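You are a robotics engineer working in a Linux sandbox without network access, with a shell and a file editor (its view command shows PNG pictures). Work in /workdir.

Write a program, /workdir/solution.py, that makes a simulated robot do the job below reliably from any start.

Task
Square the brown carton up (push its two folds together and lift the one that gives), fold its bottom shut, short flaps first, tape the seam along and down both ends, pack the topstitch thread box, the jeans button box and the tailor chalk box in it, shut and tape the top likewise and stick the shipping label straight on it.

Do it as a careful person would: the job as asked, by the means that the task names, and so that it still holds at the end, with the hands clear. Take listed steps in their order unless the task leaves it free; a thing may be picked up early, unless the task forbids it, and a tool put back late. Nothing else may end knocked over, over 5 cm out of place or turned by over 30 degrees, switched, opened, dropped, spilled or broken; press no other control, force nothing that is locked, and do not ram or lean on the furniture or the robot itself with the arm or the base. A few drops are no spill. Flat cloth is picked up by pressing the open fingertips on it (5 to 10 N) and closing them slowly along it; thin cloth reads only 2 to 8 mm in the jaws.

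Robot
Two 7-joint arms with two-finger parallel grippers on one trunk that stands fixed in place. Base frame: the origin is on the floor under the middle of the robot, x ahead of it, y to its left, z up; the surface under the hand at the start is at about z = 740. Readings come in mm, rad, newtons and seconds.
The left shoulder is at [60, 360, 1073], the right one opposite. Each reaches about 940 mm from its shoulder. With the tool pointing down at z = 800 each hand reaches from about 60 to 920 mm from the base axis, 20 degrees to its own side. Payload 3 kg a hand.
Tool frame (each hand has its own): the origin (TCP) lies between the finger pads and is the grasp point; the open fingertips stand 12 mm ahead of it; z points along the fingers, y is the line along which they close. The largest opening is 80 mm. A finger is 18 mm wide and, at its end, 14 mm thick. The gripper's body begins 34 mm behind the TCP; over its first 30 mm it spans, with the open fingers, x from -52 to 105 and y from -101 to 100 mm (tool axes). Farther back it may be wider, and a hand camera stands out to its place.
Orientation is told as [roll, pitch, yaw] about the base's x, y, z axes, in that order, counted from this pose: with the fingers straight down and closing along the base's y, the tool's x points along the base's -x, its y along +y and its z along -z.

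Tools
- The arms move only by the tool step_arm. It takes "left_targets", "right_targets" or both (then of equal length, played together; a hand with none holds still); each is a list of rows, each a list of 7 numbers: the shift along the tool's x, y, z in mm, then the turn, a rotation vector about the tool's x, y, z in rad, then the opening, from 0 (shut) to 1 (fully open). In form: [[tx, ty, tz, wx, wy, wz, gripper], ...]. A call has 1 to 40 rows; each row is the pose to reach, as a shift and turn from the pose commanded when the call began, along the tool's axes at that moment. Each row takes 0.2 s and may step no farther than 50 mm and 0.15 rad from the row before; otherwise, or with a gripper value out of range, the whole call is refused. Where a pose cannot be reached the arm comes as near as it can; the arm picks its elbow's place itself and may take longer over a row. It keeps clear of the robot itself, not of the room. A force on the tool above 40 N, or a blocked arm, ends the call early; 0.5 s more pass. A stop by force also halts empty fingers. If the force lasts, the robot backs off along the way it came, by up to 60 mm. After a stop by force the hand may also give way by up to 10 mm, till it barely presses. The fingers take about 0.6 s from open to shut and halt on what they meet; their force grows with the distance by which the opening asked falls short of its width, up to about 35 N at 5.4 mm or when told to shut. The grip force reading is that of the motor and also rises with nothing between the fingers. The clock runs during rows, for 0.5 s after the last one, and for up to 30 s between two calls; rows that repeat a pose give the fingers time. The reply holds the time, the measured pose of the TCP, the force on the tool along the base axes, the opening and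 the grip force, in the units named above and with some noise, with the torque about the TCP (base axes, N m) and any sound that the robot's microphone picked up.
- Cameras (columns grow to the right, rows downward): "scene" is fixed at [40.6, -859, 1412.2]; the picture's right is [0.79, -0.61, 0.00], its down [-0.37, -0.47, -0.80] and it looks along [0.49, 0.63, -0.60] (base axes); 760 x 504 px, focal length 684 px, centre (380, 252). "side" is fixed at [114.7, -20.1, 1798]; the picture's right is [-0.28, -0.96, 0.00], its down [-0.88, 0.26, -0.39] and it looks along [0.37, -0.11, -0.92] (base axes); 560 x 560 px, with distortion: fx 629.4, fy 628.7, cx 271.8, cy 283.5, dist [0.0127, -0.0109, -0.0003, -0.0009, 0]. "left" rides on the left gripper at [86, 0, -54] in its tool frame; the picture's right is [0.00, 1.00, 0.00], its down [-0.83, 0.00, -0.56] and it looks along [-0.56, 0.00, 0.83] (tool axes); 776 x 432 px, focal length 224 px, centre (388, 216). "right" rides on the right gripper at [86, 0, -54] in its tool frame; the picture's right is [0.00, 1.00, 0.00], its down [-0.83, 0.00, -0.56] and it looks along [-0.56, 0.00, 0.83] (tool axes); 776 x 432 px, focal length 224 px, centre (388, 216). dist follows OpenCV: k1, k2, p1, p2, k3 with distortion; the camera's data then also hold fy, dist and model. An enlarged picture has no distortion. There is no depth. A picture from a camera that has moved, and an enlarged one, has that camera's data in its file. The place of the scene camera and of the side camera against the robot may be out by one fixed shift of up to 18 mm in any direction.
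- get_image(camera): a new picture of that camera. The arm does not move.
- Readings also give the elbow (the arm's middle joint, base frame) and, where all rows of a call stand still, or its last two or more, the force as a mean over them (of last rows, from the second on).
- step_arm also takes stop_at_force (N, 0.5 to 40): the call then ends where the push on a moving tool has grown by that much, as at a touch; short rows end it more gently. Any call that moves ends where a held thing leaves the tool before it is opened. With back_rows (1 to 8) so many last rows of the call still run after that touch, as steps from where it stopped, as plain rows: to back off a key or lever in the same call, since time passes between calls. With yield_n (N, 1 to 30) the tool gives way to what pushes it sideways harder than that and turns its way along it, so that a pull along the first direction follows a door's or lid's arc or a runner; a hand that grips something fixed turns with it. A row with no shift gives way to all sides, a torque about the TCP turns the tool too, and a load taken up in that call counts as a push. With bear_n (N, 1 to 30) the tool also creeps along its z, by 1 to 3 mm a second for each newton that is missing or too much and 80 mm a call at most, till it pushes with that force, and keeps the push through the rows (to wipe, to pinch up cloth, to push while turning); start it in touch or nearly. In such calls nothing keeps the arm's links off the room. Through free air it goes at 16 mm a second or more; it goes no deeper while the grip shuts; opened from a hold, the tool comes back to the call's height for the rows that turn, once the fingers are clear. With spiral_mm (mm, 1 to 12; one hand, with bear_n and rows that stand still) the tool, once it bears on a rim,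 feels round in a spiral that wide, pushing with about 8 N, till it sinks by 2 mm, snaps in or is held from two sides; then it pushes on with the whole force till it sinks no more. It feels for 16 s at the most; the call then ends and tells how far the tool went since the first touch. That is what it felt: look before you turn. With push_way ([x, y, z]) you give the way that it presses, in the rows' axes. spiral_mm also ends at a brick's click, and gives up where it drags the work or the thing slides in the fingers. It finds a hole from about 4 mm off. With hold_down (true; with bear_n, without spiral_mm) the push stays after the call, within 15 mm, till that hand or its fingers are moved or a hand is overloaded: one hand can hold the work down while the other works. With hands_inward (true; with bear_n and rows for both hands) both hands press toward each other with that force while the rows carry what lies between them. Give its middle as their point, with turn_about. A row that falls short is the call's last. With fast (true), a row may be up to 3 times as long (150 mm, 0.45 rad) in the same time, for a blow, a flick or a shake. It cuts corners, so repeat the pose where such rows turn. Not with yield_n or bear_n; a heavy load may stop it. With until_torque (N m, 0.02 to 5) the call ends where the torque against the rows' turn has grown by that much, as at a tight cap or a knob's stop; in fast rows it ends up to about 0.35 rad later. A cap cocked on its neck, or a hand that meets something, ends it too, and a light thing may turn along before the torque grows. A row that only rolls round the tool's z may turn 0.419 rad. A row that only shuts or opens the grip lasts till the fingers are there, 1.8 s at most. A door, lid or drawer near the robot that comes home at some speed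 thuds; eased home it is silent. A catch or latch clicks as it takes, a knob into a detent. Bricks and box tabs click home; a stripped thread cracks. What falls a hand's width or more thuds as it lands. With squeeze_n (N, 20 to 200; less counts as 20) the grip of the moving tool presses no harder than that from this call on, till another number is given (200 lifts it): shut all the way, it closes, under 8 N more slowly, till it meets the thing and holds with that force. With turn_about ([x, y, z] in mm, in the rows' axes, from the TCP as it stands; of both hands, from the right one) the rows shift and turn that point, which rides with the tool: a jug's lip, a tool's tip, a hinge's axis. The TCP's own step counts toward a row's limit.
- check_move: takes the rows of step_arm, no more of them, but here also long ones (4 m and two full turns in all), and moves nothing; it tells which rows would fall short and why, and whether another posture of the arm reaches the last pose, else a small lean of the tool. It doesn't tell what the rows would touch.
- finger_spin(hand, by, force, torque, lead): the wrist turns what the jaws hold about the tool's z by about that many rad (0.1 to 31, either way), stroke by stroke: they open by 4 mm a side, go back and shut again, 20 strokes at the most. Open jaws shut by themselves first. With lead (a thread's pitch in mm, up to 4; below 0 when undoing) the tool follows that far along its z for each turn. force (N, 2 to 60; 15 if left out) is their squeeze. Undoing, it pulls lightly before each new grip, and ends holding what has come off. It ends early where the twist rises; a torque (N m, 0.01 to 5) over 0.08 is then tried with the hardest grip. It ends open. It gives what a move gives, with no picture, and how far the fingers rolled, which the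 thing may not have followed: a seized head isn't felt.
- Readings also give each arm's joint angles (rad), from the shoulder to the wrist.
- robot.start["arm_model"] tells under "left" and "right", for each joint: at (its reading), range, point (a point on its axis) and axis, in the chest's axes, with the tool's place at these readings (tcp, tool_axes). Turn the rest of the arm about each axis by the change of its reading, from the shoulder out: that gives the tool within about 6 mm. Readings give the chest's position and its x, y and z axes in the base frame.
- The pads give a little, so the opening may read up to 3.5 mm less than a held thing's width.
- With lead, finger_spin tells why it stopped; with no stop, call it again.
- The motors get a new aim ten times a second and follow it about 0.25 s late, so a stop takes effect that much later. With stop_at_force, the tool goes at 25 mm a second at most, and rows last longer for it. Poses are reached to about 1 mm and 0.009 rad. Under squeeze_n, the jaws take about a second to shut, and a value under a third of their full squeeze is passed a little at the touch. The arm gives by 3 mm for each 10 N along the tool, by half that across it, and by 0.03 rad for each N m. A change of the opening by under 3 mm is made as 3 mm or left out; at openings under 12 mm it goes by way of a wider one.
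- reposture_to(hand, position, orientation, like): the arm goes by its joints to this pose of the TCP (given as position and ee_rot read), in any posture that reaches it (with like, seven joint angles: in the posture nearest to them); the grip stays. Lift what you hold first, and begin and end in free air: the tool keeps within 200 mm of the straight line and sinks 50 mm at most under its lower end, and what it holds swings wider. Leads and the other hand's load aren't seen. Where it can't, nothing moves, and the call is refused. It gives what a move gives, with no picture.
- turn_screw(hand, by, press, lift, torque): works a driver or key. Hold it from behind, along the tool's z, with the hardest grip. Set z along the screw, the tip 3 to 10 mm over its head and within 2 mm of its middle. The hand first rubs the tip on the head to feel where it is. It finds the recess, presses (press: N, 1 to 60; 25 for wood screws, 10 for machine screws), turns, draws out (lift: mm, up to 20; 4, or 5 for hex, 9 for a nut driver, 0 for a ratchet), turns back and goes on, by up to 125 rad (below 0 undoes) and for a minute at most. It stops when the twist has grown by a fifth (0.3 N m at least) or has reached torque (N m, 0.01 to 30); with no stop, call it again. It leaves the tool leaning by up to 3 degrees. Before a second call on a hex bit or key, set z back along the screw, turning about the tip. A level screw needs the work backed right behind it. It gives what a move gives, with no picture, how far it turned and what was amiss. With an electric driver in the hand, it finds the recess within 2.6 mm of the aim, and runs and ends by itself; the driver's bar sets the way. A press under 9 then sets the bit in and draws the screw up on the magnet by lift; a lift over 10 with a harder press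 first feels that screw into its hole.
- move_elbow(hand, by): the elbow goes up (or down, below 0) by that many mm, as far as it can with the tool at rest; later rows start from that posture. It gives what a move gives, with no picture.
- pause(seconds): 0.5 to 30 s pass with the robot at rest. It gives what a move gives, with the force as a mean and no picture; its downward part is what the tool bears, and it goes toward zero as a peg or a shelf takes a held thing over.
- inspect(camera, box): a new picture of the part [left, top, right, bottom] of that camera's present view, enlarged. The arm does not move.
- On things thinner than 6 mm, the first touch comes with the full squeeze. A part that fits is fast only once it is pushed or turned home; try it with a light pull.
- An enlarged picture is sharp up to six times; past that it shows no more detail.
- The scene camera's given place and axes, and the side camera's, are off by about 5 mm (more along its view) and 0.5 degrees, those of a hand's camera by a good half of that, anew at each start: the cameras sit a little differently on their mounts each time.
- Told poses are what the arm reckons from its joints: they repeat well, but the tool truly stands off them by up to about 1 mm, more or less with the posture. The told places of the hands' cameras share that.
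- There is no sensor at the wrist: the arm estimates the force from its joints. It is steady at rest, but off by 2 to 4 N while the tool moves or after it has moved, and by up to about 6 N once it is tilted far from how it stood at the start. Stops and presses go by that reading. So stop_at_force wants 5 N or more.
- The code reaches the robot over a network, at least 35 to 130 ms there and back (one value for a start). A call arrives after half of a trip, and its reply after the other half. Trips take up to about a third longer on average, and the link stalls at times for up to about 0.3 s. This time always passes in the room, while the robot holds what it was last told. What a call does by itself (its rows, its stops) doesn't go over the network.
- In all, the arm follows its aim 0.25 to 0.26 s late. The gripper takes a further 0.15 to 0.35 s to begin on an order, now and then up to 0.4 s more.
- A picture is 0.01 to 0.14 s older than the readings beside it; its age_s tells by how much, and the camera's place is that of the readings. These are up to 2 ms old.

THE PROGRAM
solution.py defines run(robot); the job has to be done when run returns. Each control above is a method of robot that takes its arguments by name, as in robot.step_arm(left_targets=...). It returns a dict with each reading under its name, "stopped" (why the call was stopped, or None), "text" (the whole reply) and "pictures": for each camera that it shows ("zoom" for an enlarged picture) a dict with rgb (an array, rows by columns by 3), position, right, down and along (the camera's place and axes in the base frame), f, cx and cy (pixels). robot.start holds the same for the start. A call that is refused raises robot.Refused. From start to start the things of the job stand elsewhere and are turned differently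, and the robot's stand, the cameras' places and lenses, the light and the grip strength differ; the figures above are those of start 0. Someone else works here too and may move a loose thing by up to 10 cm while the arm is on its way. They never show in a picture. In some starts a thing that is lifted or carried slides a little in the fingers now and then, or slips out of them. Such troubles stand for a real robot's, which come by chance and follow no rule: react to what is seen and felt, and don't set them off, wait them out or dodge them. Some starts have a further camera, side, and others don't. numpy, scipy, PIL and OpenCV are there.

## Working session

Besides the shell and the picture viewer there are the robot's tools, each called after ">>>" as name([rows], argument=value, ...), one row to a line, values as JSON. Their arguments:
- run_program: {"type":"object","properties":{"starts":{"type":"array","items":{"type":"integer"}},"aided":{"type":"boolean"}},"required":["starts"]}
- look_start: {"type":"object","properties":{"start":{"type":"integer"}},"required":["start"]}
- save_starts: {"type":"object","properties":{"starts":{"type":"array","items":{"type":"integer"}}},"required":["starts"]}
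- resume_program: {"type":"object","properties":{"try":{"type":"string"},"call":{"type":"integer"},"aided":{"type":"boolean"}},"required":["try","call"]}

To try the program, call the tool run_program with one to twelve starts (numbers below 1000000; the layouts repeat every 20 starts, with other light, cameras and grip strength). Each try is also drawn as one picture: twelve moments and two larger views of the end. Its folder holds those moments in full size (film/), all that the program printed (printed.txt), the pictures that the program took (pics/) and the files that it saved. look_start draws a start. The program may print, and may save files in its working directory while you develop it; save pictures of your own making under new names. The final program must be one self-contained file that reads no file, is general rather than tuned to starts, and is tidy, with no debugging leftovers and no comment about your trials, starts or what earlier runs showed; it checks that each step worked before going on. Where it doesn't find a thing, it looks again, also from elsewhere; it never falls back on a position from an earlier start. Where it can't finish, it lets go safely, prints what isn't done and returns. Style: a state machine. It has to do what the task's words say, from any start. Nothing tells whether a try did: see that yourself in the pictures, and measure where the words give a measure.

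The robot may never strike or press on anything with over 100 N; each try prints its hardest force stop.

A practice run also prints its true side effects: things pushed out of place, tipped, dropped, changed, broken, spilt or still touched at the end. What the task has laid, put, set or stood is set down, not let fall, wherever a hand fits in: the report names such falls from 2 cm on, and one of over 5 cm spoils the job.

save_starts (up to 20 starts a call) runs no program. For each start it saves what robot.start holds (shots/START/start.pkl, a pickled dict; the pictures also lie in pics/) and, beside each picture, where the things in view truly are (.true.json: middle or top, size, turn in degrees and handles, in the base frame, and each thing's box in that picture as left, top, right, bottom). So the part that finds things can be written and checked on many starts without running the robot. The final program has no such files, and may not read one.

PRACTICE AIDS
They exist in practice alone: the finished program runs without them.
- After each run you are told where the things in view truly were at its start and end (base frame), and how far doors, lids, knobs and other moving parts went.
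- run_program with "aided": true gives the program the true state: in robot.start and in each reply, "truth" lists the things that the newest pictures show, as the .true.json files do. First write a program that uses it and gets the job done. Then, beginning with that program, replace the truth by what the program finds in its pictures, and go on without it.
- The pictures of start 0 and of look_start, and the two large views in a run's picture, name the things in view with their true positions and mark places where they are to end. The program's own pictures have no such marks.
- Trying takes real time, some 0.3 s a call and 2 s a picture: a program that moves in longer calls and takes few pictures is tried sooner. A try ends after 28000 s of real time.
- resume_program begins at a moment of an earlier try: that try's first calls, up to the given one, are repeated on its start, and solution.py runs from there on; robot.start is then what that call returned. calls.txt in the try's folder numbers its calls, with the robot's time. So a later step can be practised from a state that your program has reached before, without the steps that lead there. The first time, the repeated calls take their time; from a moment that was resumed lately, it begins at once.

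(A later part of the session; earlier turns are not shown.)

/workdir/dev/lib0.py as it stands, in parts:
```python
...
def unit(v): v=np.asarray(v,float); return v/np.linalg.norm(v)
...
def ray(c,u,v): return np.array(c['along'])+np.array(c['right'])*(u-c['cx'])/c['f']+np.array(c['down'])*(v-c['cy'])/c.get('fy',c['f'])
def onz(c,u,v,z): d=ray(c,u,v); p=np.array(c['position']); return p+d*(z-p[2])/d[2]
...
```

```bash
cd /workdir; for f in e26 e27 e28 e29 e30 e31 e32 col ortho; do echo "#### $f"; cat dev/$f.py; done; sed -n '/^def run/,/^_run/p' runs/042_start7/solution.py; cat dev/mont
```

```text
#### e26
def run(robot):
    b=Bot(robot); t=Tp(b,V(477,-259,919)); C,e1,e2=t.C,t.e1,t.e2
    b.run([{'left':(b.cmd['left'][0]+Z*40,),**t.G(-165,40,30)}],v=15); b.run([{'left':(b.cmd['left'][0]+Z*80+e2*120,),**t.G(-60,80,10,-150)}],v=30)
    c=V(469,-651,769); a=rot(Z,10)@X; n=np.cross(Z,a); g=c-48*a-15.5*n
    b.go('right',g+Z*250,down(10),v=30,w=0.08); b.go('right',g+Z*15); b.go('right',g-Z*5,stop_at_force=6,v=5); b.grip('right',0.55); b.by('right',Z*200)
    like={'left':[1.0,0.5,-0.1,2.1,2.66,0.8,-2.85],'right':[-0.2,0.46,0,2.2,0.8,1.3,-2.7]}; S={'left':1,'right':-1}
    H=78.75-5.5; M0=C-e1*50-Z*30; w=clamp(M0+Z*90,20,0,130)
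    for h in S: b.repost(h,*w[h][:2],like[h]); print(b.last[h+'_joint angles'])
    b.run([clamp(M0,20,0,100)],v=25); b.run([clamp(M0,20,0,H)],v=5); b.say('clamp')
    M1=V(505,-280,740+163); b.run(quarter(M0,M1,20,5,0,163,149,H),v=14,w=0.07); b.say('q1'); b.pic('scene','s1')
    b.run([clamp(M1-Z*1,5,90,H)],v=5); b.say('down'); b.run([clamp(M1,5,90,95)],v=6); M2=M1-rot(Z,5)@X*83
    b.run([clamp(M2,5,90,95)],v=20); b.say('shift'); b.run([clamp(M2,5,90,H)],v=5); b.say('clamp'); b.pic('scene','s2')
    M3=V(525,-285,740+113); b.run(quarter(M2,M3,5,-5,90,113,163,H),v=14,w=0.07); b.say('q2'); b.pic('scene','s3')
    b.run([clamp(M3-Z*1,-5,180,H)],v=5); b.say('down'); b.run([clamp(M3,-5,180,100)],v=6); b.say('free'); print(b.last['left_joint angles'],b.last['right_joint angles'])
    b.run([clamp(M3+Z*170,-5,180,170)]); b.pic('scene','s4'); b.say('up')
    e1=rot(Z,-5)@X; e2=np.cross(Z,e1)
    T=b.T(); print(T['brown carton'],T.get('back wall')); C=(np.array(T['brown carton']['centre'])+T['back wall']['centre'])/2; C[2]=842
    Rs={'left':rot(e1,-25)@down(-95),'right':rot(e1,25)@down(85)}
    def st(a,up=0): return {h:(flare_pose(C+e2*S[h]*77,e2*S[h],a,58,Rs[h])+Z*up,Rs[h],1) for h in Rs}
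    b.run([{h:(st(0,130)[h][0]+e2*S[h]*90,Rs[h]@rot(Z,180+S[h]*r)) for h in S} for r in (0,60,120,180)],w=0.14); print(b.last['left_joint angles'],b.last['right_joint angles'])
    b.run([st(12,60),st(12)],v=15); b.say('in'); a=12
    for m in (-30,-75): b.run([st(x) for x in np.linspace(a,m,5)],v=6); b.pause(0.6); b.say('to %d'%m); a=m
    b.pic('scene','s5'); b.run([st(x) for x in np.linspace(a,-20,5)]+[st(-20,80)],v=12); b.say('back'); b.pic('scene','s6')
#### e27
def run(robot):
    b=Bot(robot); C0=V(475.5,-281,0); C=V(477,-196,0); y0=-5
    goods=[('topstitch thread box',V(516.5,171,0),78,34),('tailor chalk box',V(327,236,0),91,24),('jeans button box',V(348,-5,0),-48,30)]
    z=744
    for i,(n,c,yw,h) in enumerate(goods):
        yw=(yw+45)%180-45-180 if False else min((yw+180*k for k in range(-3,2)),key=lambda a:abs(a+110))
        R=down(yw)@rot(Y,15); p=c+Z*(740+h+1)
        b.go('left',p+Z*240,R,0.76); b.go('left',p+Z*30); b.go('left',p,v=12); b.grip('left',0,squeeze_n=20); b.pause(0.6); b.say('grip'); F=b.F('left'); b.go('left',p+Z*230,v=25); b.pause(0.6); b.say('lifted'); print(b.last['left_joint angles'])
        R=down(-182)@rot(Y,15); q=C+Z*(z+h+1)
        b.go('left',C+Z*(960+h),R,v=30,w=0.1); b.go('left',q+Z*15,v=15); b.say('low'); b.pic('scene','s%d'%(i+1)); b.go('left',q-Z*6,stop_at_force=5,v=3); b.say('down'); b.grip('left',0.85); b.by('left',Z*220,v=25); b.say('out')
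        b.pic('left','h%d'%i); print(b.T().get(n)); z+=h
    outs={'left':Y,'right':-Y}; C[2]=838
    def st(a,up=0,back=0):
        t=np.interp(a,[110,160],[30,8]); Rs={'left':rot(X,-t)@down(-180),'right':rot(X,t)@down(0)}
        return {h:(flap_pose(C+outs[h]*112,outs[h],a,np.interp(a,[0,90,135],[55,48,36]),Rs[h])+Z*up+outs[h]*back,Rs[h],1) for h in Rs}
    b.run([st(0,100,30),st(0,0,12)]); b.say('in'); print(b.last['left_joint angles'],b.last['right_joint angles'])
    b.run([st(x) for x in np.linspace(0,164,16)],v=8); b.pause(0.6); b.say('to'); b.pic('scene','s4')
    b.run([st(x) for x in np.linspace(164,75,8)]+[st(75,120,40)],v=12); b.say('back'); b.pic('scene','s5')
    for n,*_ in goods: print(b.T().get(n))
#### e28
def run(robot):
    b=Bot(robot); C=V(477,-196,0); C2=V(488,-272,0); y0=-92; y1=18
    b.run([{'right':(V(450,-650,1060),down(0),1),'left':(b.cmd['left'][0]+Z*40,down(-180))}])
    b.run([{'left':(C+X*100+Z*1000,down(y0),1)}]); b.by('left',-Z*107,v=20); b.run([{'left':(C+X*84+Z*898,None,0.3)},{'left':(C+X*78+Z*902,None,0)}],v=5); b.grip('left',0,squeeze_n=200); b.say('pinch'); b.pic('scene','s0')
    b.run([{'left':(C+(C2-C)*a+rot(Z,y0+(y1-y0)*a)@Y*78+Z*902,down(y0+(y1-y0)*a))} for a in np.linspace(0,1,6)],w=0.06,v=15)
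    b.say('dragged'); b.grip('left',0.6); b.by('left',Z*100); b.say('turned')
    T=b.T(); yw=T['brown carton']['yaw']-180; e1=rot(Z,yw)@X; e2=np.cross(Z,e1); C=(np.array(T['brown carton']['centre'])+T['back wall']['centre'])/2; C[2]=842; print(C,yw)
    outs={'left':e2,'right':-e2}; Rs={'left':rot(e1,-32)@down(yw-90),'right':rot(e1,32)@down(yw+90)}
    def st(a,up=0,back=0): return {h:(long_pose(C+outs[h]*77,outs[h],a,np.interp(a,[0,90],[55,48]),Rs[h])+Z*up+outs[h]*back,Rs[h],1) for h in Rs}
    b.run([st(-42,120,40),st(-42,0,30)]); b.say('in'); a=-42
    b.run([st(x) for x in np.linspace(-42,97,14)],v=7); b.pause(0.6); b.say('to 97'); b.pic('scene','s1')
    b.run([st(x) for x in np.linspace(97,20,5)]+[st(20,80,40)],v=15); b.say('back')
    c=V(471,-648,769); a=rot(Z,10)@X; n=np.cross(Z,a); g=c-48*a-15.5*n; C[2]=844
    Rl=down(yw); pl=C-e1*70+Z*12
    b.run([{'right':(g+Z*250,down(10),0.55),'left':(pl+Z*110,Rl,0.8)}]); b.go('left',pl+Z*50); b.go('left',pl+Z*6,v=6); b.go('left',pl-Z*4,g=0.6,v=3); b.pause(0.6); b.say('press'); b.pic('scene','s2')
    b.go('right',g); b.grip('right',0); b.by('right',Z*200,v=25)
    t=Tp(b,C,yw); L=-10
    b.run([t.G(140,60,L,-150)],v=25,w=0.08); b.run([t.G(140,40,L),t.G(135,-42,L)],v=20); b.pause(0.6); t.F0=t.loc(b.F('right')); t.rep('ready')
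    b.run([t.G(121,-42,L)],v=2); t.rep('push')
    b.run([t.G(x,z,L) for x,z in ((121,3),(119,8),(114,11),(60,11))],v=4); t.rep('top'); b.pic('scene','s3')
    Rl=rot(e1,-35)@down(yw-90); pl=C+e1*10+e2*66-Rl[:,2]*12+Z*5
    b.by('left',Z*40,v=10); b.by('left',e2*170+Z*20); b.go('left',R=Rl)
    b.run([t.G(x,11,l) for x,l in ((0,0),(-40,10),(-90,20))],v=6,w=0.04); t.rep('go')
    b.go('left',pl+Z*60+e2*30,Rl,0.7); b.go('left',pl+Z*8,v=10); b.go('left',pl-Z*11,v=3); L=48
    b.run([t.G(x,z,l) for x,z,l in ((-110,10,20),(-125,12,35),(-134,6,L),(-134,-15,L),(-124,-15,L),(-124,-40,L))],v=4,w=0.05); t.rep('down')
    b.run([t.G(-124,-40,36)],v=4,w=0.03); t.rep('cut'); b.run([t.G(-165,-45,30)],v=4); t.rep('away')
    b.run([{'left':(b.cmd['left'][0]+Z*40,),**t.G(-165,40,30)}],v=15); b.run([{'left':(b.cmd['left'][0]+Z*80+e2*120,),**t.G(-60,80,10,-150)}],v=30)
    c=V(469,-571,769); g=c-48*a-15.5*n
    b.go('right',g+Z*250,down(10),v=30,w=0.08); b.go('right',g+Z*15); b.go('right',g-Z*5,stop_at_force=6,v=5); b.grip('right',0.55); b.by('right',Z*250); b.say('end'); b.pic('scene','s4')
#### e29
def run(robot):
    b=Bot(robot); C=V(477,-196,0); C2=V(488,-272,0); y0=-92; y1=18
    yw=17; C=V(491.5,-271.5,844); t=Tp(b,C,yw); L=-10; e1,e2=t.e1,t.e2; a=rot(Z,10)@X; n=np.cross(Z,a); t.F0=V(0,0,0)
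    b.cmd['right']=t.G(121,-42,L)['right']; b.cmd['left']=(C-e1*70+Z*8,down(yw))
    b.go('left',C-e1*70+Z*6); b.run([t.G(x,z,L) for x,z in ((121,-42),(121,-6),(124,6),(123,17),(116,19),(107,17))],v=4); t.rep('corner'); b.run([t.G(x,z,L) for x,z in ((104,11),(60,11))],v=4); t.rep('top'); b.pic('scene','s3')
    Rl=rot(e1,-35)@down(yw-90); pl=C+e1*10+e2*66-Rl[:,2]*12+Z*5
    b.by('left',Z*40,v=10); b.by('left',e2*170+Z*20); b.go('left',R=Rl)
    b.run([t.G(x,11,l) for x,l in ((0,0),(-40,10),(-90,20))],v=6,w=0.04); t.rep('go')
    b.go('left',pl+Z*60+e2*30,Rl,0.7); b.go('left',pl+Z*8,v=10); b.go('left',pl-Z*11,v=3); L=48
    b.run([t.G(x,z,l) for x,z,l in ((-110,10,20),(-125,12,35),(-134,6,L),(-134,-15,L),(-124,-15,L),(-124,-40,L))],v=4,w=0.05); t.rep('down')
    b.run([t.G(-124,-40,36)],v=4,w=0.03); t.rep('cut'); b.run([t.G(-165,-45,30)],v=4); t.rep('away')
    b.run([{'left':(b.cmd['left'][0]+Z*40,),**t.G(-165,40,30)}],v=15); b.run([{'left':(b.cmd['left'][0]+Z*80+e2*120,),**t.G(-60,80,10,-150)}],v=30)
    c=V(469,-571,769); g=c-48*a-15.5*n
    b.go('right',g+Z*250,down(10),v=30,w=0.08); b.go('right',g+Z*15); b.go('right',g-Z*5,stop_at_force=6,v=5); b.grip('right',0.55); b.by('right',Z*250); b.say('end'); b.pic('scene','s4')
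#### e30
def LB(b,t):
    b.pause(0.6); T=b.T(); L=T.get('shipping label',{}); f=T.get('label feeder',{})
    print('[%d]'%b.n,t,b.pose('left')[0],b.F('left'),'w %.1f'%b.last['left_grip_width'],L.get('centre'),L.get('yaw'),L.get('tilt'),L.get('foot_top_z'),L.get('size'),'feeder',f.get('centre'))
def run(robot):
    b=Bot(robot); d=rot(Z,-3)@X; E=V(595,88,815)-57*d; t=42
    z=d*np.cos(D(t))-Z*np.sin(D(t)); R=frame(z,Z)@rot(Y,15); p=E+d*12-R[:,2]*12
    b.grip('left',0.33); b.repost('left',p-d*50+Z*100,R,[0.03,0.54,0.72,2.31,-1.76,1.1,0.69]); print(b.last['left_joint angles'])
    b.go('left',p-d*40,v=20); b.go('left',p,v=8); LB(b,'in'); c=b.pic('scene'); b.pic('scene','s0',box_at(c,E,110)); b.pic('left','h0'); print(b.last['left_joint angles'])
    b.go('left',p+Z*8,v=4); LB(b,'scoop'); b.go('left',p+Z*9+d*2,g=0.17); b.grip('left',0.17); LB(b,'half')
    b.grip('left',0); LB(b,'shut'); b.pic('scene','s1',box_at(c,E,110)); b.strict=False
    for i in range(4): b.by('left',Z*12+d*2,v=4); LB(b,'peel')
    b.pic('scene','s2',box_at(c,E,110))
    b.by('left',Z*60,v=8); LB(b,'off'); b.pic('scene','s3',box_at(c,E+Z*40,150)); b.by('left',Z*30-d*60,v=15); LB(b,'free'); b.pic('scene','s4',box_at(c,b.pose('left')[0],150)); b.pic('left','h1')
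#### e31
def LB(b,t):
    b.pause(0.6); T=b.T(); L=T.get('shipping label',{}); f=T.get('label feeder',{})
    print('[%d]'%b.n,t,b.pose('left')[0],b.F('left'),'w %.1f'%b.last['left_grip_width'],L.get('centre'),L.get('yaw'),L.get('tilt'),L.get('foot_top_z'),L.get('size'),'feeder',f.get('centre'))
def run(robot):
    b=Bot(robot); C=V(490.5,-268.5,844); e1=rot(Z,17)@X; e2=np.cross(Z,e1); t=46; b.g['left']=0
    z=e1*np.cos(D(t))-Z*np.sin(D(t)); R=frame(z,Z)@rot(Y,15); P=lambda x,z: C+e1*x+e2*34+Z*z
    b.go('left',P(-7,140),R,v=20,w=0.06); LB(b,'over'); c=b.pic('scene'); bx=box_at(c,P(0,30),110); print(b.last['left_joint angles'])
    for i,(x,z) in enumerate(((-7,93),(-25,72),(-40,48),(-45,32),(-47,23))):
        b.go('left',P(x,z),v=5); LB(b,'z%d'%z)
        if i in(2,4): b.pic('scene','s%d'%i,bx)
    b.strict=False; b.go('left',P(-47,30),g=0.2); b.grip('left',0.2); LB(b,'open'); b.pic('scene','s5',bx)
    b.go('left',P(-60,34),v=3); LB(b,'back'); b.pic('scene','s6',bx); b.go('left',P(-80,45),v=4); LB(b,'back'); b.pic('scene','s7',bx); b.go('left',P(-90,120),v=10); LB(b,'up'); b.pic('scene','s8',bx)
#### e32
def run(robot):
    b=Bot(robot); out={}; TT={}
    def shot(name,cam,box=None):
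        p=b.pic(cam,None,box); TT.update(b.T()); out[name]=dict(p,pose=b.pose(cam),truth=b.T()); return p
    b.run([{'left':(V(400,200,1130),down(0),1),'right':(V(400,-300,1130),down(0),1)}])
    L=shot('L','left'); R=shot('R','right')
    c=TT['brown carton']; d=rot(Z,c['yaw'])@X; M=np.array(c['centre'])+d*75
    shot('carton','right',box_at(R,M,230))
    g=TT.get('red tape gun'); G=np.array(g['centre']) if g else V(500,-600,769); gy=g['yaw'] if g else 0
    shot('gun','right',box_at(R,G,170))
    E=np.array(TT['shipping label']['centre']); ly=TT['shipping label']['yaw']+90
    b.run([{'left':(E-rot(Z,ly)@X*50+Z*130,down(ly)),'right':(G-rot(Z,gy)@X*48+Z*170,down(gy))}])
    shot('label','left'); shot('gun2','right')
    for n in ('topstitch thread box','tailor chalk box','jeans button box'):
        t=TT[n]; yw=min((t['yaw']+180*k for k in range(-3,3)),key=lambda a:abs(a+80))
        b.go('left',np.array(t['centre'])*V(1,1,0)+Z*930,down(yw)@rot(Y,15)); shot(n.split()[1],'left')
    out['truth']=TT; pickle.dump(out,open('data.pkl','wb'))
#### col
exec(open('/workdir/dev/lib0.py').read())
st=pickle.load(open('/workdir/shots/7/start.pkl','rb')); K={h:Kin(st,h) for h in ('left','right')}
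def caps(k,q,gun=False):
    p,R,A,P=k.fk(q); S=P[1]; E=P[3]; W=P[5]; sg=np.sign(k.ax[0][2])
    up=A[2]*sg; fa=A[4]*sg; j6=-A[5]; x,y,z=R.T
    return {'col':(S-Z*333,S,62),'sh':(S-A[1]*72,S+A[1]*72,58),'up':(S,S+up*230,60),'up2':(S+up*230,E,60),'el':(E-A[3]*55,E+A[3]*55,57),
      'fa':(W-fa*290,W-fa*190,57),'fa2':(W-fa*190+j6*30,W+j6*88,43),'wr':(W,W+j6*80,50),'j7':(p-z*245,p-z*140,48),
      'bulge':(p-z*132,p-z*132+(y-x)*0.707*62,26),'hand':(p-z*62-y*75,p-z*62+y*75,29),'hand2':(p-z*90-y*70,p-z*90+y*70,26),'cam':(p-z*67-x*32,p-z*67+x*92,24),'fing':(p-y*45,p+y*45,13),
      **({'handle':(p+x*92,p-x*20,16),'roll':(p-x*82+y*26,p-x*82+y*26,58),'nose':(p-x*82,p-x*187-y*33,26)} if gun else {})}
def sd(a,b):
    t=np.linspace(0,1,9)[:,None]; A=a[0]+t*(a[1]-a[0]); d=b[1]-b[0]; u=np.clip((A-b[0])@d/(d@d+1e-9),0,1)[:,None]
    return np.linalg.norm(A-b[0]-u*d,axis=1).min()-a[2]-b[2]
def clear(c1,c2): return min((round(sd(a,b)),n,m) for n,a in c1.items() for m,b in c2.items())
def own(c): return clear({n:c[n] for n in c if n in('hand','hand2','cam','handle','j7','wr','bulge')},{n:c[n] for n in('col','sh','up')})
def low(c): return min((round(min(a[0][2],a[1][2])-a[2]),n) for n,a in c.items() if n not in('col','fing'))
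def r1(q): return np.round(q,2).tolist()
#### ortho
exec(open('/workdir/dev/lib0.py').read())
def ortho(c,x0,x1,y0,y1,z,res):
    xs=np.arange(x1,x0,-res); ys=np.arange(y1,y0,-res); P=np.stack([*np.meshgrid(xs,ys,indexing='ij'),np.full((len(xs),len(ys)),z)],-1)
    uv=proj(c,P).astype('float32'); return cv2.remap(c['rgb'],uv[...,0],uv[...,1],cv2.INTER_LINEAR)
if __name__=='__main__':
  ims=[]
  for s in range(20,40):
    try: d=pickle.load(open(f'/workdir/data/s{s}.pkl','rb'))
    except: ims.append(ims[0]*0); continue
    r=3.2; im=ortho(d['R'],180,980,-980,480,740,r)[:,:,::-1].copy()
    px=lambda x,y:(int((480-y)/r),int((980-x)/r))
    cv2.rectangle(im,px(360,-90),px(610,-460),(0,255,0),1)
    cv2.circle(im,px(490,-272),int(140/r),(255,0,0),1)
    for y in (-800,-600,0): cv2.line(im,px(180,y),px(200,y),(0,255,0),2)
    for x in (300,700): cv2.line(im,px(x,-980),px(x,-950),(0,255,0),2)
    cv2.putText(im,str(s),(5,20),0,0.7,(0,255,0),2); ims.append(im)
  cv2.imwrite('/workdir/v/a.png',np.vstack([np.hstack(ims[i:i+4]) for i in range(0,20,4)]))
def run(robot):
    b=Bot(robot); C0=V(475.5,-281,0); C=V(481,-196,0); y0=-5
    b.run([{'right':(V(450,-600,1080),rot(X,20)@down(60),1),'left':(b.cmd['left'][0]+Z*60+Y*60,)}])
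    def P(a,z): yw=y0+(-90-y0)*a; return {'left':(C0+(C-C0)*a-rot(Z,yw)@X*112+Z*z,down(yw-90))}
    b.run([{'left':(*P(0,990)['left'],0.4)},P(0,900)]); b.grip('left',0); b.say('pinch'); b.run([P(a,900) for a in np.linspace(0,1,6)],v=15,w=0.07); b.grip('left',0.4); b.say('P1'); b.by('left',Z*130); b.pic('scene','s0')
    goods=[('topstitch thread box',V(515,164,0),78,34),('tailor chalk box',V(327,236,0),91,24),('jeans button box',V(348,-5,0),-48,30)]
    z=744
    for i,(n,c,yw,h) in enumerate(goods):
        yw=(yw+45)%180-45-180 if False else min((yw+180*k for k in range(-3,2)),key=lambda a:abs(a+110))
        R=down(yw)@rot(Y,15); p=c+Z*(740+h+1)
        b.go('left',p+Z*240,R,1); b.go('left',p+Z*30); b.go('left',p,v=12); b.grip('left',0,squeeze_n=20); b.pause(0.6); b.say('grip'); F=b.F('left'); b.go('left',p+Z*230,v=25); b.pause(0.6); b.say('lifted'); print(b.last['left_joint angles'])
        R=down(-180)@rot(Y,15); q=C+Z*(z+h+1)
        b.go('left',C+Z*(960+h),R,v=30,w=0.1); b.go('left',q+Z*15,v=15); b.say('low'); b.pic('scene','s%d'%(i+1)); b.go('left',q-Z*6,stop_at_force=5,v=3); b.say('down'); b.grip('left',0.85); b.by('left',Z*220,v=25); b.say('out')
        b.pic('left','h%d'%i); print(b.T().get(n)); z+=h
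    outs={'left':Y,'right':-Y}; C[2]=838
    def st(a,up=0,back=0):
        t=np.interp(a,[110,160],[30,8]); Rs={'left':rot(X,-t)@down(-180),'right':rot(X,t)@down(0)}
        return {h:(flap_pose(C+outs[h]*112,outs[h],a,np.interp(a,[0,90,135],[55,48,36]),Rs[h])+Z*up+outs[h]*back,Rs[h],1) for h in Rs}
    b.run([st(0,100,30),st(0,0,12)]); b.say('in'); print(b.last['left_joint angles'],b.last['right_joint angles'])
    b.run([st(x) for x in np.linspace(0,164,16)],v=8); b.pause(0.6); b.say('to'); b.pic('scene','s4')
    b.run([st(x) for x in np.linspace(164,75,8)]+[st(75,120,40)],v=12); b.say('back'); b.pic('scene','s5')
    for n,*_ in goods: print(b.T().get(n))

_run=run
def run(robot):
    try: _run(robot)
    except Abort: print("aborted")
#!/usr/bin/env python3
import sys,cv2,numpy as np,glob,os
# mont [-c cols] [-w width] [-r rundir] patterns...
a=sys.argv[1:]; cols=2; W=760; d=sorted(glob.glob('/workdir/runs/*'))[-1]; out='/workdir/v/a.png'
while a and a[0] in('-c','-w','-r','-o'):
    if a[0]=='-c': cols=int(a[1])
    if a[0]=='-w': W=int(a[1])
    if a[0]=='-o': out='/workdir/v/'+a[1]+'.png'
    if a[0]=='-r': d=sorted(glob.glob('/workdir/runs/'+a[1]+'*'))[-1]
    a=a[2:]
fs=[f for p in a for f in sorted(glob.glob(os.path.join(d,p if p.endswith('.png') else p+'.png')))]
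ims=[]
for f in fs:
    im=cv2.imread(f); im=cv2.resize(im,(W,int(im.shape[0]*W/im.shape[1])),interpolation=cv2.INTER_AREA)
    cv2.putText(im,os.path.basename(f)[:-4],(4,16),0,0.55,(0,255,0),2); ims.append(im)
H=max(i.shape[0] for i in ims); ims=[np.vstack([i,np.zeros((H-i.shape[0],W,3),'uint8')]) for i in ims]
while len(ims)%cols: ims.append(ims[0]*0)
cv2.imwrite(out,np.vstack([np.hstack(ims[i:i+cols]) for i in range(0,len(ims),cols)])); print(d,len(fs))
```

```bash
cd /workdir; cat > dev/lay2.py <<'E'
import pickle,numpy as np,json,glob
for s in range(20,40):
    try: d=pickle.load(open(f'data/s{s}.pkl','rb'))
    except: print(s,'none'); continue
    T=d['truth']; o=f'{s} '
    for n,k in (('brown carton','car'),('red tape gun','gun'),('label feeder','fd'),('topstitch thread box','th'),('tailor chalk box','ch'),('jeans button box','je')):
        t=T.get(n)
        o+=f"{k}({t['centre'][0]:.0f},{t['centre'][1]:.0f},{t['yaw']:.0f}) " if t else k+'? '
    print(o)
d=pickle.load(open('data/s20.pkl','rb'))
for n,t in d['truth'].items(): print(n,{k:v for k,v in t.items() if k not in('name','box')})
print(d['L'].keys())
E
python3 dev/lay2.py; python3 dev/ortho.py
```

```text
20 car(402,-168,-87) gun(522,-563,0) fd(608,-15,-92) th(355,170,100) ch(446,3,171) je(499,115,-80) 
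21 car(440,-229,-103) gun(545,-615,30) fd(635,128,-117) th(494,25,-117) ch(469,181,-109) je(375,-14,-141) 
22 car(460,-181,-91) gun(519,-621,10) fd(671,30,-90) th(519,-17,168) ch(554,108,-10) je(390,-15,-4) 
23 car(480,-55,-90) gun(519,-471,10) fd(671,180,-90) th(483,117,-94) ch(342,305,-58) je(332,104,-104) 
24 car(579,-286,-61) gun(625,-628,22) fd(745,-36,-63) th(588,53,92) ch(472,129,-99) je(459,-42,141) 
25 car(434,-122,-110) gun(524,-599,3) fd(537,98,-80) th(316,88,5) ch(340,180,-8) je(504,209,-3) 
26 car(429,-121,-84) gun(483,-515,-12) fd(675,111,-86) th(499,205,114) ch(364,217,80) je(325,55,-26) 
27 car(485,-200,-90) gun(469,-571,10) fd(621,80,-90) th(515,164,78) ch(327,236,91) je(348,-5,-48) 
28 car(483,-200,-95) gun(521,-542,17) fd(691,32,-92) th(549,104,-21) ch(404,185,96) je(470,-25,157) 
29 car(517,-285,-104) gun(550,-661,24) fd(709,33,-81) th(574,-51,-120) ch(427,-60,35) je(569,154,174) 
30 car(500,-113,-85) gun(636,-509,-16) fd(671,225,-88) th(535,148,100) ch(547,288,53) je(437,76,135) 
31 car(439,-85,7) gun(530,-472,7) fd(631,172,-103) th(520,358,53) ch(402,216,-90) je(312,310,-33) 
32 car(450,-178,-75) gun(521,-518,14) fd(629,89,-94) th(414,174,166) ch(375,71,-152) je(483,67,170) 
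33 car(456,-199,-86) gun(573,-549,17) fd(644,91,-72) th(449,210,68) ch(501,2,-92) je(384,-18,-118) 
34 car(561,-190,-69) gun(684,-535,5) fd(832,9,-99) th(540,276,171) ch(595,120,-63) je(565,9,25) 
35 car(400,-143,-80) gun(609,-601,13) fd(656,16,-61) th(429,66,-109) ch(430,232,-172) je(625,154,99) 
36 car(471,-160,-63) gun(603,-482,21) fd(736,114,-84) th(575,241,43) ch(422,252,95) je(406,77,-1) 
37 none
38 car(346,-50,-87) gun(514,-474,2) fd(621,200,-79) th(487,326,90) ch(394,134,82) je(377,271,-122) 
39 car(434,-261,-71) gun(545,-649,26) fd(646,107,-94) th(506,96,133) ch(380,49,167) je(509,-16,13) 
brown carton {'centre': [402.0, -168.0, 742.0], 'size': [220.0, 101.0, 4.0], 'yaw': -87.0, 'tilt': 0, 'foot_top_z': [740.0, 743.0]}
topstitch thread box {'centre': [355.0, 170.0, 757.0], 'size': [100.0, 50.0, 34.0], 'yaw': 100.0, 'tilt': 0, 'foot_top_z': [740.0, 774.0]}
inside {'top': [358.0, -170.0, 818.0], 'size': [208.0, 138.0], 'yaw': -87.0}
jeans button box {'centre': [499.0, 115.0, 755.0], 'size': [75.0, 48.0, 30.0], 'yaw': -80.0, 'tilt': 0, 'foot_top_z': [740.0, 770.0]}
tailor chalk box {'centre': [446.0, 3.0, 752.0], 'size': [80.0, 52.0, 24.0], 'yaw': 171.0, 'tilt': 0, 'foot_top_z': [740.0, 764.0]}
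shipping label {'centre': [582.0, -14.0, 815.0], 'size': [76.0, 114.0, 0.0], 'yaw': -92.0, 'tilt': 0, 'foot_top_z': [814.0, 816.0]}
back wall {'centre': [409.0, -317.0, 751.0], 'moves': 'turns', 'axis': [-1.0, -0.05, 0.0], 'pivot': [415.0, -427.0, 749.0], 'now': 178.0, 'shut_open': [90.0, 0.0]}
back bottom flap {'centre': [321.0, -322.0, 751.0], 'handles': [[293.0, -359.0, 751.0]], 'moves': 'turns', 'axis': [0.05, -1.0, 0.0], 'pivot': [359.0, -320.0, 751.0], 'now': 0.0, 'shut_open': [90.0, 0.0]}
right wall {'centre': [411.0, -353.0, 744.0], 'moves': 'turns', 'axis': [-1.0, -0.05, 0.0], 'pivot': [408.0, -278.0, 743.0], 'now': 2.0, 'shut_open': [90.0, 0.0]}
back top flap {'centre': [498.0, -313.0, 751.0], 'handles': [[528.0, -312.0, 751.0]], 'moves': 'turns', 'axis': [-0.05, 1.0, 0.0], 'pivot': [460.0, -315.0, 751.0], 'now': 0.0, 'shut_open': [90.0, 0.0]}
right bottom flap {'centre': [326.0, -357.0, 744.0], 'handles': [[295.0, -334.0, 744.0]], 'moves': 'turns', 'axis': [-0.05, 1.0, -0.03], 'pivot': [364.0, -355.0, 744.0], 'now': -0.0, 'shut_open': [90.0, 0.0]}
right top flap {'centre': [496.0, -348.0, 744.0], 'handles': [[526.0, -347.0, 744.0]], 'moves': 'turns', 'axis': [0.05, -1.0, 0.03], 'pivot': [458.0, -350.0, 744.0], 'now': -0.0, 'shut_open': [90.0, 0.0]}
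left wall {'centre': [401.0, -133.0, 748.0], 'moves': 'turns', 'axis': [-1.0, -0.05, 0.0], 'pivot': [404.0, -207.0, 749.0], 'now': 2.0, 'shut_open': [90.0, 0.0]}
front bottom flap {'centre': [314.0, -172.0, 742.0], 'handles': [[282.0, -138.0, 742.0]], 'moves': 'turns', 'axis': [-0.05, 1.0, 0.0], 'pivot': [352.0, -170.0, 742.0], 'now': 0.0, 'shut_open': [90.0, 0.0]}
front top flap {'centre': [491.0, -163.0, 742.0], 'handles': [[521.0, -162.0, 742.0]], 'moves': 'turns', 'axis': [0.05, -1.0, 0.0], 'pivot': [453.0, -165.0, 742.0], 'now': 0.0, 'shut_open': [90.0, 0.0]}
left bottom flap {'centre': [316.0, -137.0, 748.0], 'handles': [[287.0, -162.0, 749.0]], 'moves': 'turns', 'axis': [0.05, -1.0, 0.03], 'pivot': [354.0, -135.0, 748.0], 'now': 0.0, 'shut_open': [90.0, 0.0]}
label feeder {'centre': [608.0, -15.0, 777.0], 'size': [120.0, 118.0, 75.0], 'yaw': -92.0, 'tilt': 0, 'foot_top_z': [740.0, 815.0]}
red tape gun {'centre': [522.0, -563.0, 769.0], 'size': [307.0, 125.0, 58.0], 'yaw': 0.0, 'tilt': 0, 'foot_top_z': [740.0, 798.0], 'handles': [[428.0, -581.0, 769.0]]}
left top flap {'centre': [485.0, -128.0, 748.0], 'handles': [[515.0, -127.0, 748.0]], 'moves': 'turns', 'axis': [-0.05, 1.0, -0.03], 'pivot': [447.0, -130.0, 748.0], 'now': 0.0, 'shut_open': [90.0, 0.0]}
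dict_keys(['position', 'right', 'down', 'along', 'f', 'cx', 'cy', 'age_s', 'rgb', 'pose', 'truth'])
```

View /workdir/v/a.png

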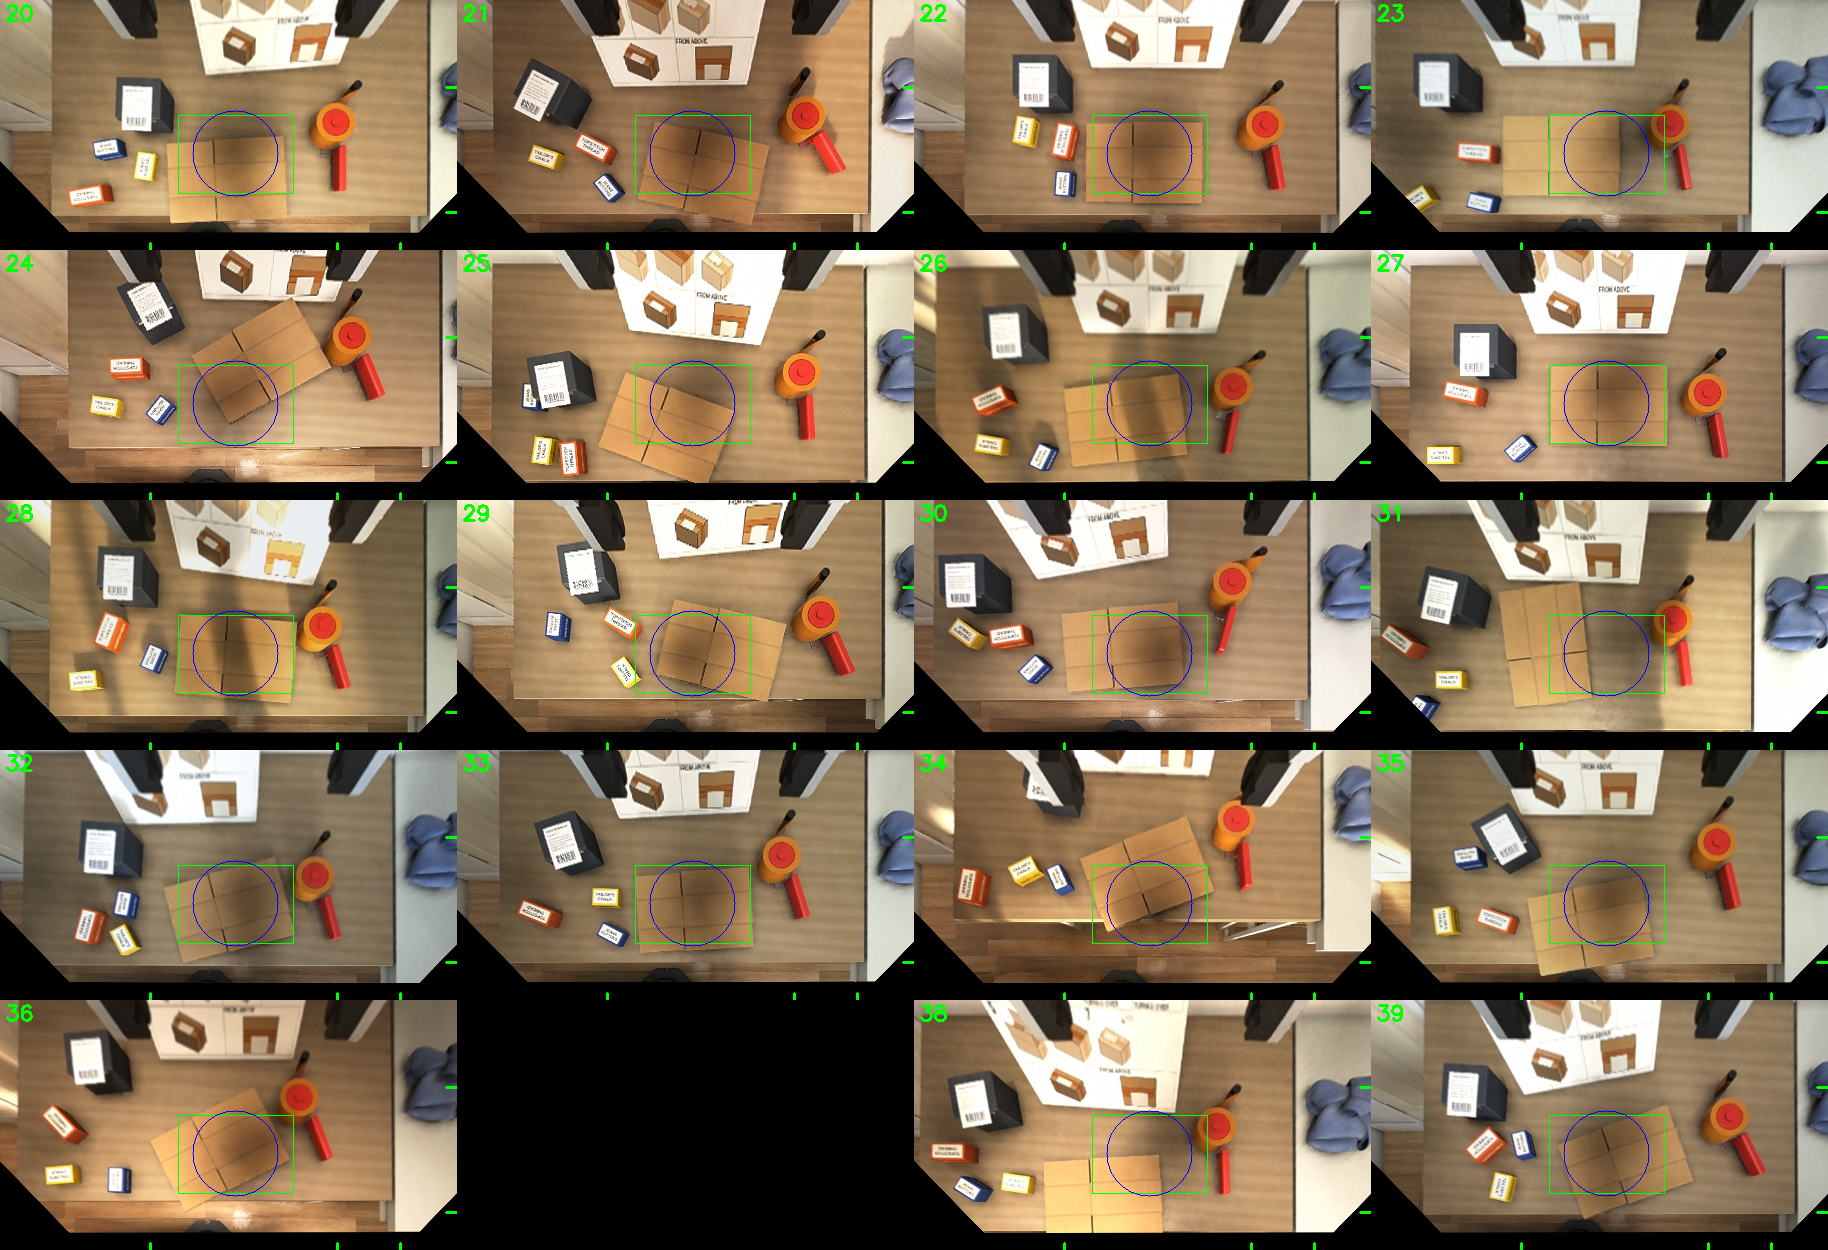

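```bash
cd /workdir; cat > dev/show.py <<'E'
import pickle,sys,cv2,numpy as np
ims=[]
for a in sys.argv[2:]:
    s,k=a.split(':'); ims.append(pickle.load(open(f'/workdir/data/s{s}.pkl','rb'))[k]['rgb'][:,:,::-1])
c=int(sys.argv[1])
while len(ims)%c: ims.append(ims[0]*0)
cv2.imwrite('/workdir/v/a.png',np.vstack([np.hstack(ims[i:i+c]) for i in range(0,len(ims),c)]))
E
python3 dev/show.py 2 38:L 38:R 38:carton 38:gun2 26:carton 25:button
```

```text
(no output)
```

View /workdir/v/a.png

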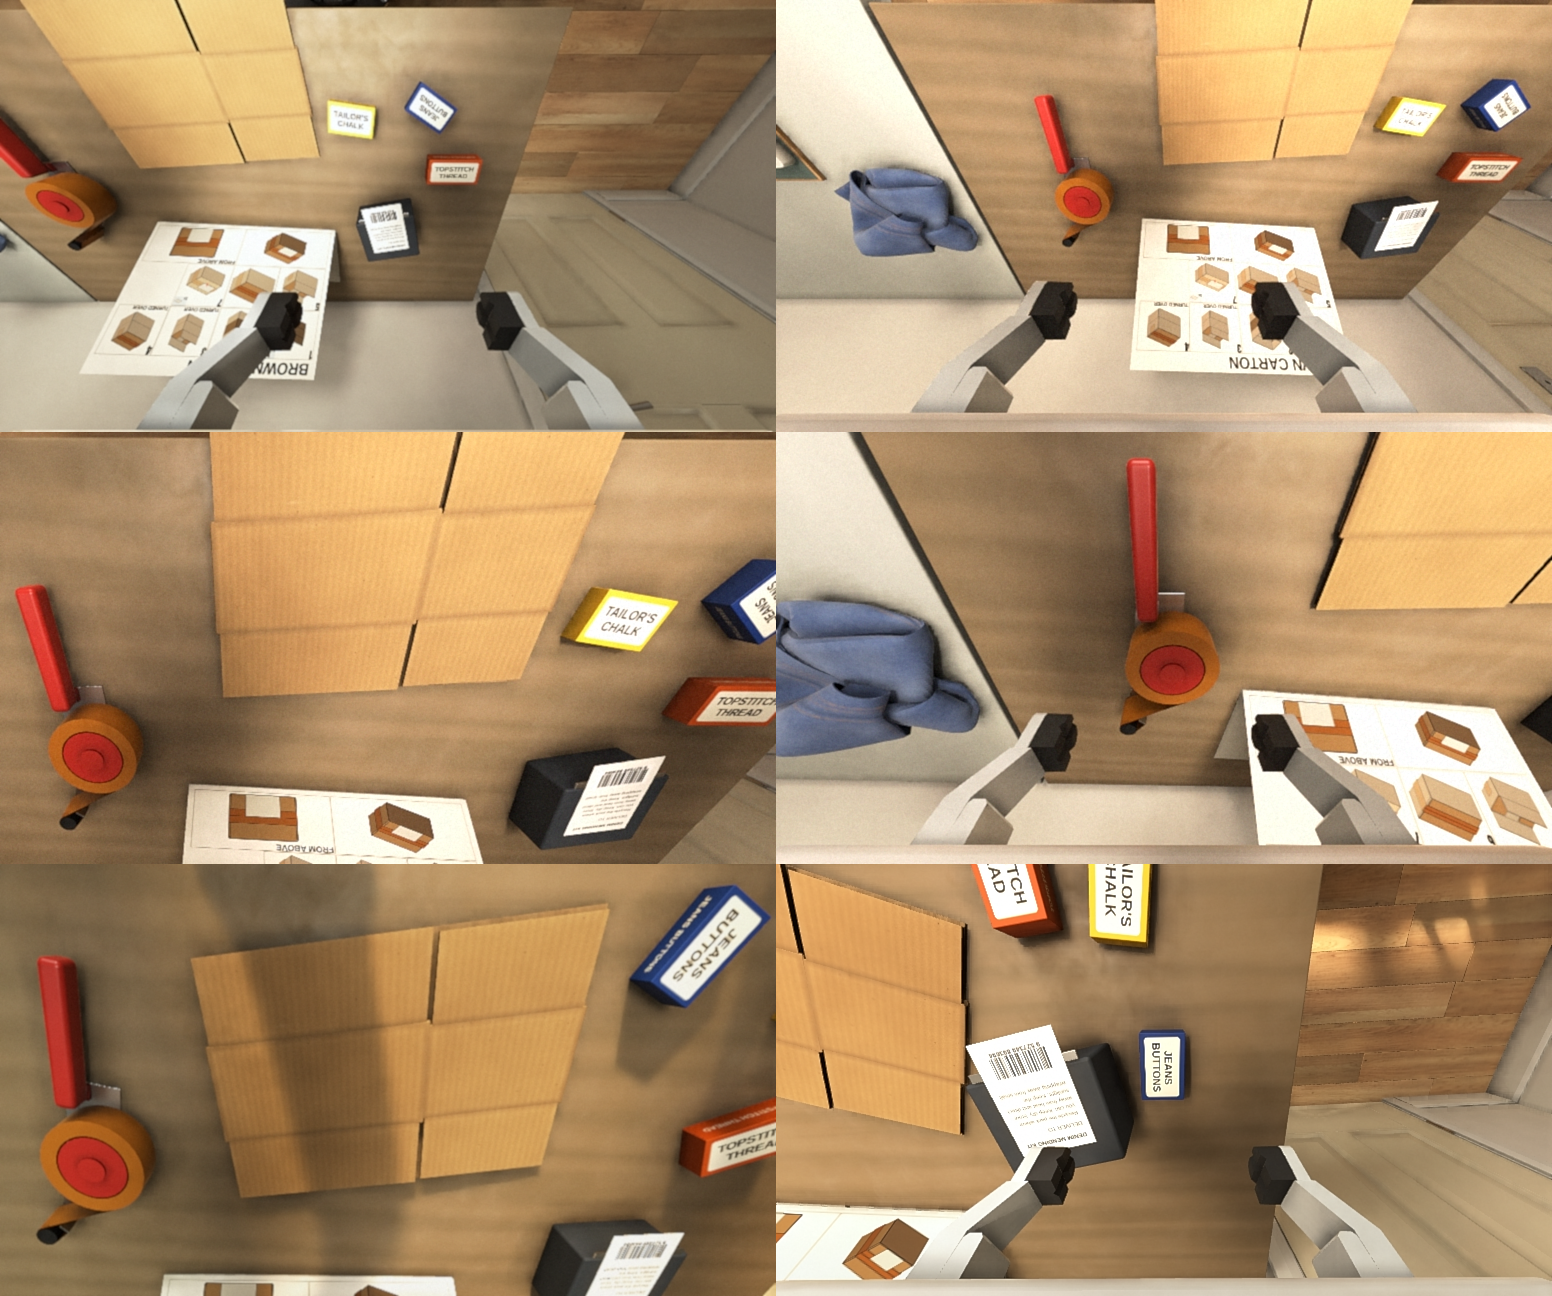

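```bash
cd /workdir; cat > dev/t1.py <<'E'
exec(open('/workdir/dev/lib0.py').read())
d=pickle.load(open('data/s38.pkl','rb')); L,R=d['L'],d['R']
def tri(a,b):
    A=np.zeros((3,3));B=np.zeros(3)
    for c,uv in ((L,a),(R,b)):
        r=unit(ray(c,*uv)); M=np.eye(3)-np.outer(r,r); A+=M; B+=M@c['position']
    return np.linalg.solve(A,B)
print(tri((157,222),(365,219)),tri((335,229),(540,227)),tri((80,374),(354,370)))
print(onz(L,315,379,1005),onz(L,338,283,740))
print(onz(L,100,301,740),onz(L,475,300,740),onz(L,572,8,740),onz(R,100,8,740))
for k in ('L','R'): print(d[k]['position'],d[k]['along'],d[k]['f'])
E
python3 dev/t1.py; ls runs | tail -30; cat shots/7/pics/*scene*.true.json | head -c 1500; ls runs/050_start7 runs/050_start7/pics
```

```text
[ 624.7 -355.3  744.7] [644.5  69.7 747.7] [ 780.  -362.4 1004.4]
[ 809.    60.3 1005. ] [857.5  49.  740. ]
[ 946.6 -729.2  740. ] [939.6 477.7 740. ] [245.5 468.2 740. ] [ 246.8 -722.5  740. ]
[ 312.6  199.  1183.5] [ 0.6 -0.  -0.8] 224.5
[ 313.5 -300.4 1183.1] [ 0.6  0.  -0.8] 224.5
041_start7
042_start7
043_start7
044_start7
045_start7
046_start7
047_start7
048_start7
049_start7
050_start7
051_start20
051_start21
051_start22
051_start23
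051_start24
051_start25
051_start26
051_start27
051_start28
051_start29
052_start30
052_start31
052_start32
052_start33
052_start34
052_start35
052_start36
052_start37
052_start38
052_start39
{"time_s": 0.0, "things": [{"name": "brown carton", "centre": [485.0, -200.0, 742.0], "size": [220.0, 101.0, 4.0], "yaw": -90.0, "tilt": 0, "foot_top_z": [740.0, 743.0]}, {"name": "topstitch thread box", "centre": [515.0, 164.0, 757.0], "size": [100.0, 50.0, 34.0], "yaw": 78.0, "tilt": 0, "foot_top_z": [740.0, 774.0], "box": [241, 172, 290, 223]}, {"name": "brown carton inside", "top": [440.0, -200.0, 818.0], "size": [208.0, 138.0], "yaw": -90.0}, {"name": "jeans button box", "centre": [348.0, -5.0, 755.0], "size": [75.0, 48.0, 30.0], "yaw": -48.0, "tilt": 0, "foot_top_z": [740.0, 770.0], "box": [206, 270, 265, 310]}, {"name": "tailor chalk box", "centre": [327.0, 236.0, 752.0], "size": [80.0, 52.0, 24.0], "yaw": 91.0, "tilt": 0, "foot_top_z": [740.0, 764.0], "box": [125, 202, 177, 246]}, {"name": "shipping label", "centre": [595.0, 80.0, 815.0], "size": [76.0, 114.0, 0.0], "yaw": -90.0, "tilt": 0, "foot_top_z": [814.0, 816.0], "box": [288, 153, 366, 196]}, {"name": "label feeder", "centre": [621.0, 80.0, 777.0], "size": [120.0, 118.0, 75.0], "yaw": -90.0, "tilt": 0, "foot_top_z": [740.0, 815.0], "box": [295, 144, 386, 228]}, {"name": "brown carton back top flap", "centre": [574.0, -350.0, 751.0], "handles": [[603.0, -350.0, 751.0]], "moves": "turns", "axis": [0.0, 1.0, 0.0], "pivot": [535.0, -350.0, 751.0], "now": 0.0, "shut_open": [90.0, 0.0], "box": [434, 293, 588, 409]}, {"name": "brown carton front top flap", "centre": [574.0, -200.0, 742.0], "handles": [[603.0, -200.0, runs/050_start7:
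calls.txt
film
film.png
pics
printed.txt
s2.pkl
s2.png
s4.pkl
s4.png
s5.pkl
s5.png
s6.pkl
s6.png
s7.pkl
s7.png
s8.pkl
s8.png
solution.py

runs/050_start7/pics:
474_left.json
474_left.png
477_scene.json
477_scene.png
484_zoom.json
484_zoom.png
489_zoom.json
489_zoom.png
493_zoom.json
493_zoom.png
496_zoom.json
496_zoom.png
499_zoom.json
499_zoom.png
502_zoom.json
502_zoom.png
```

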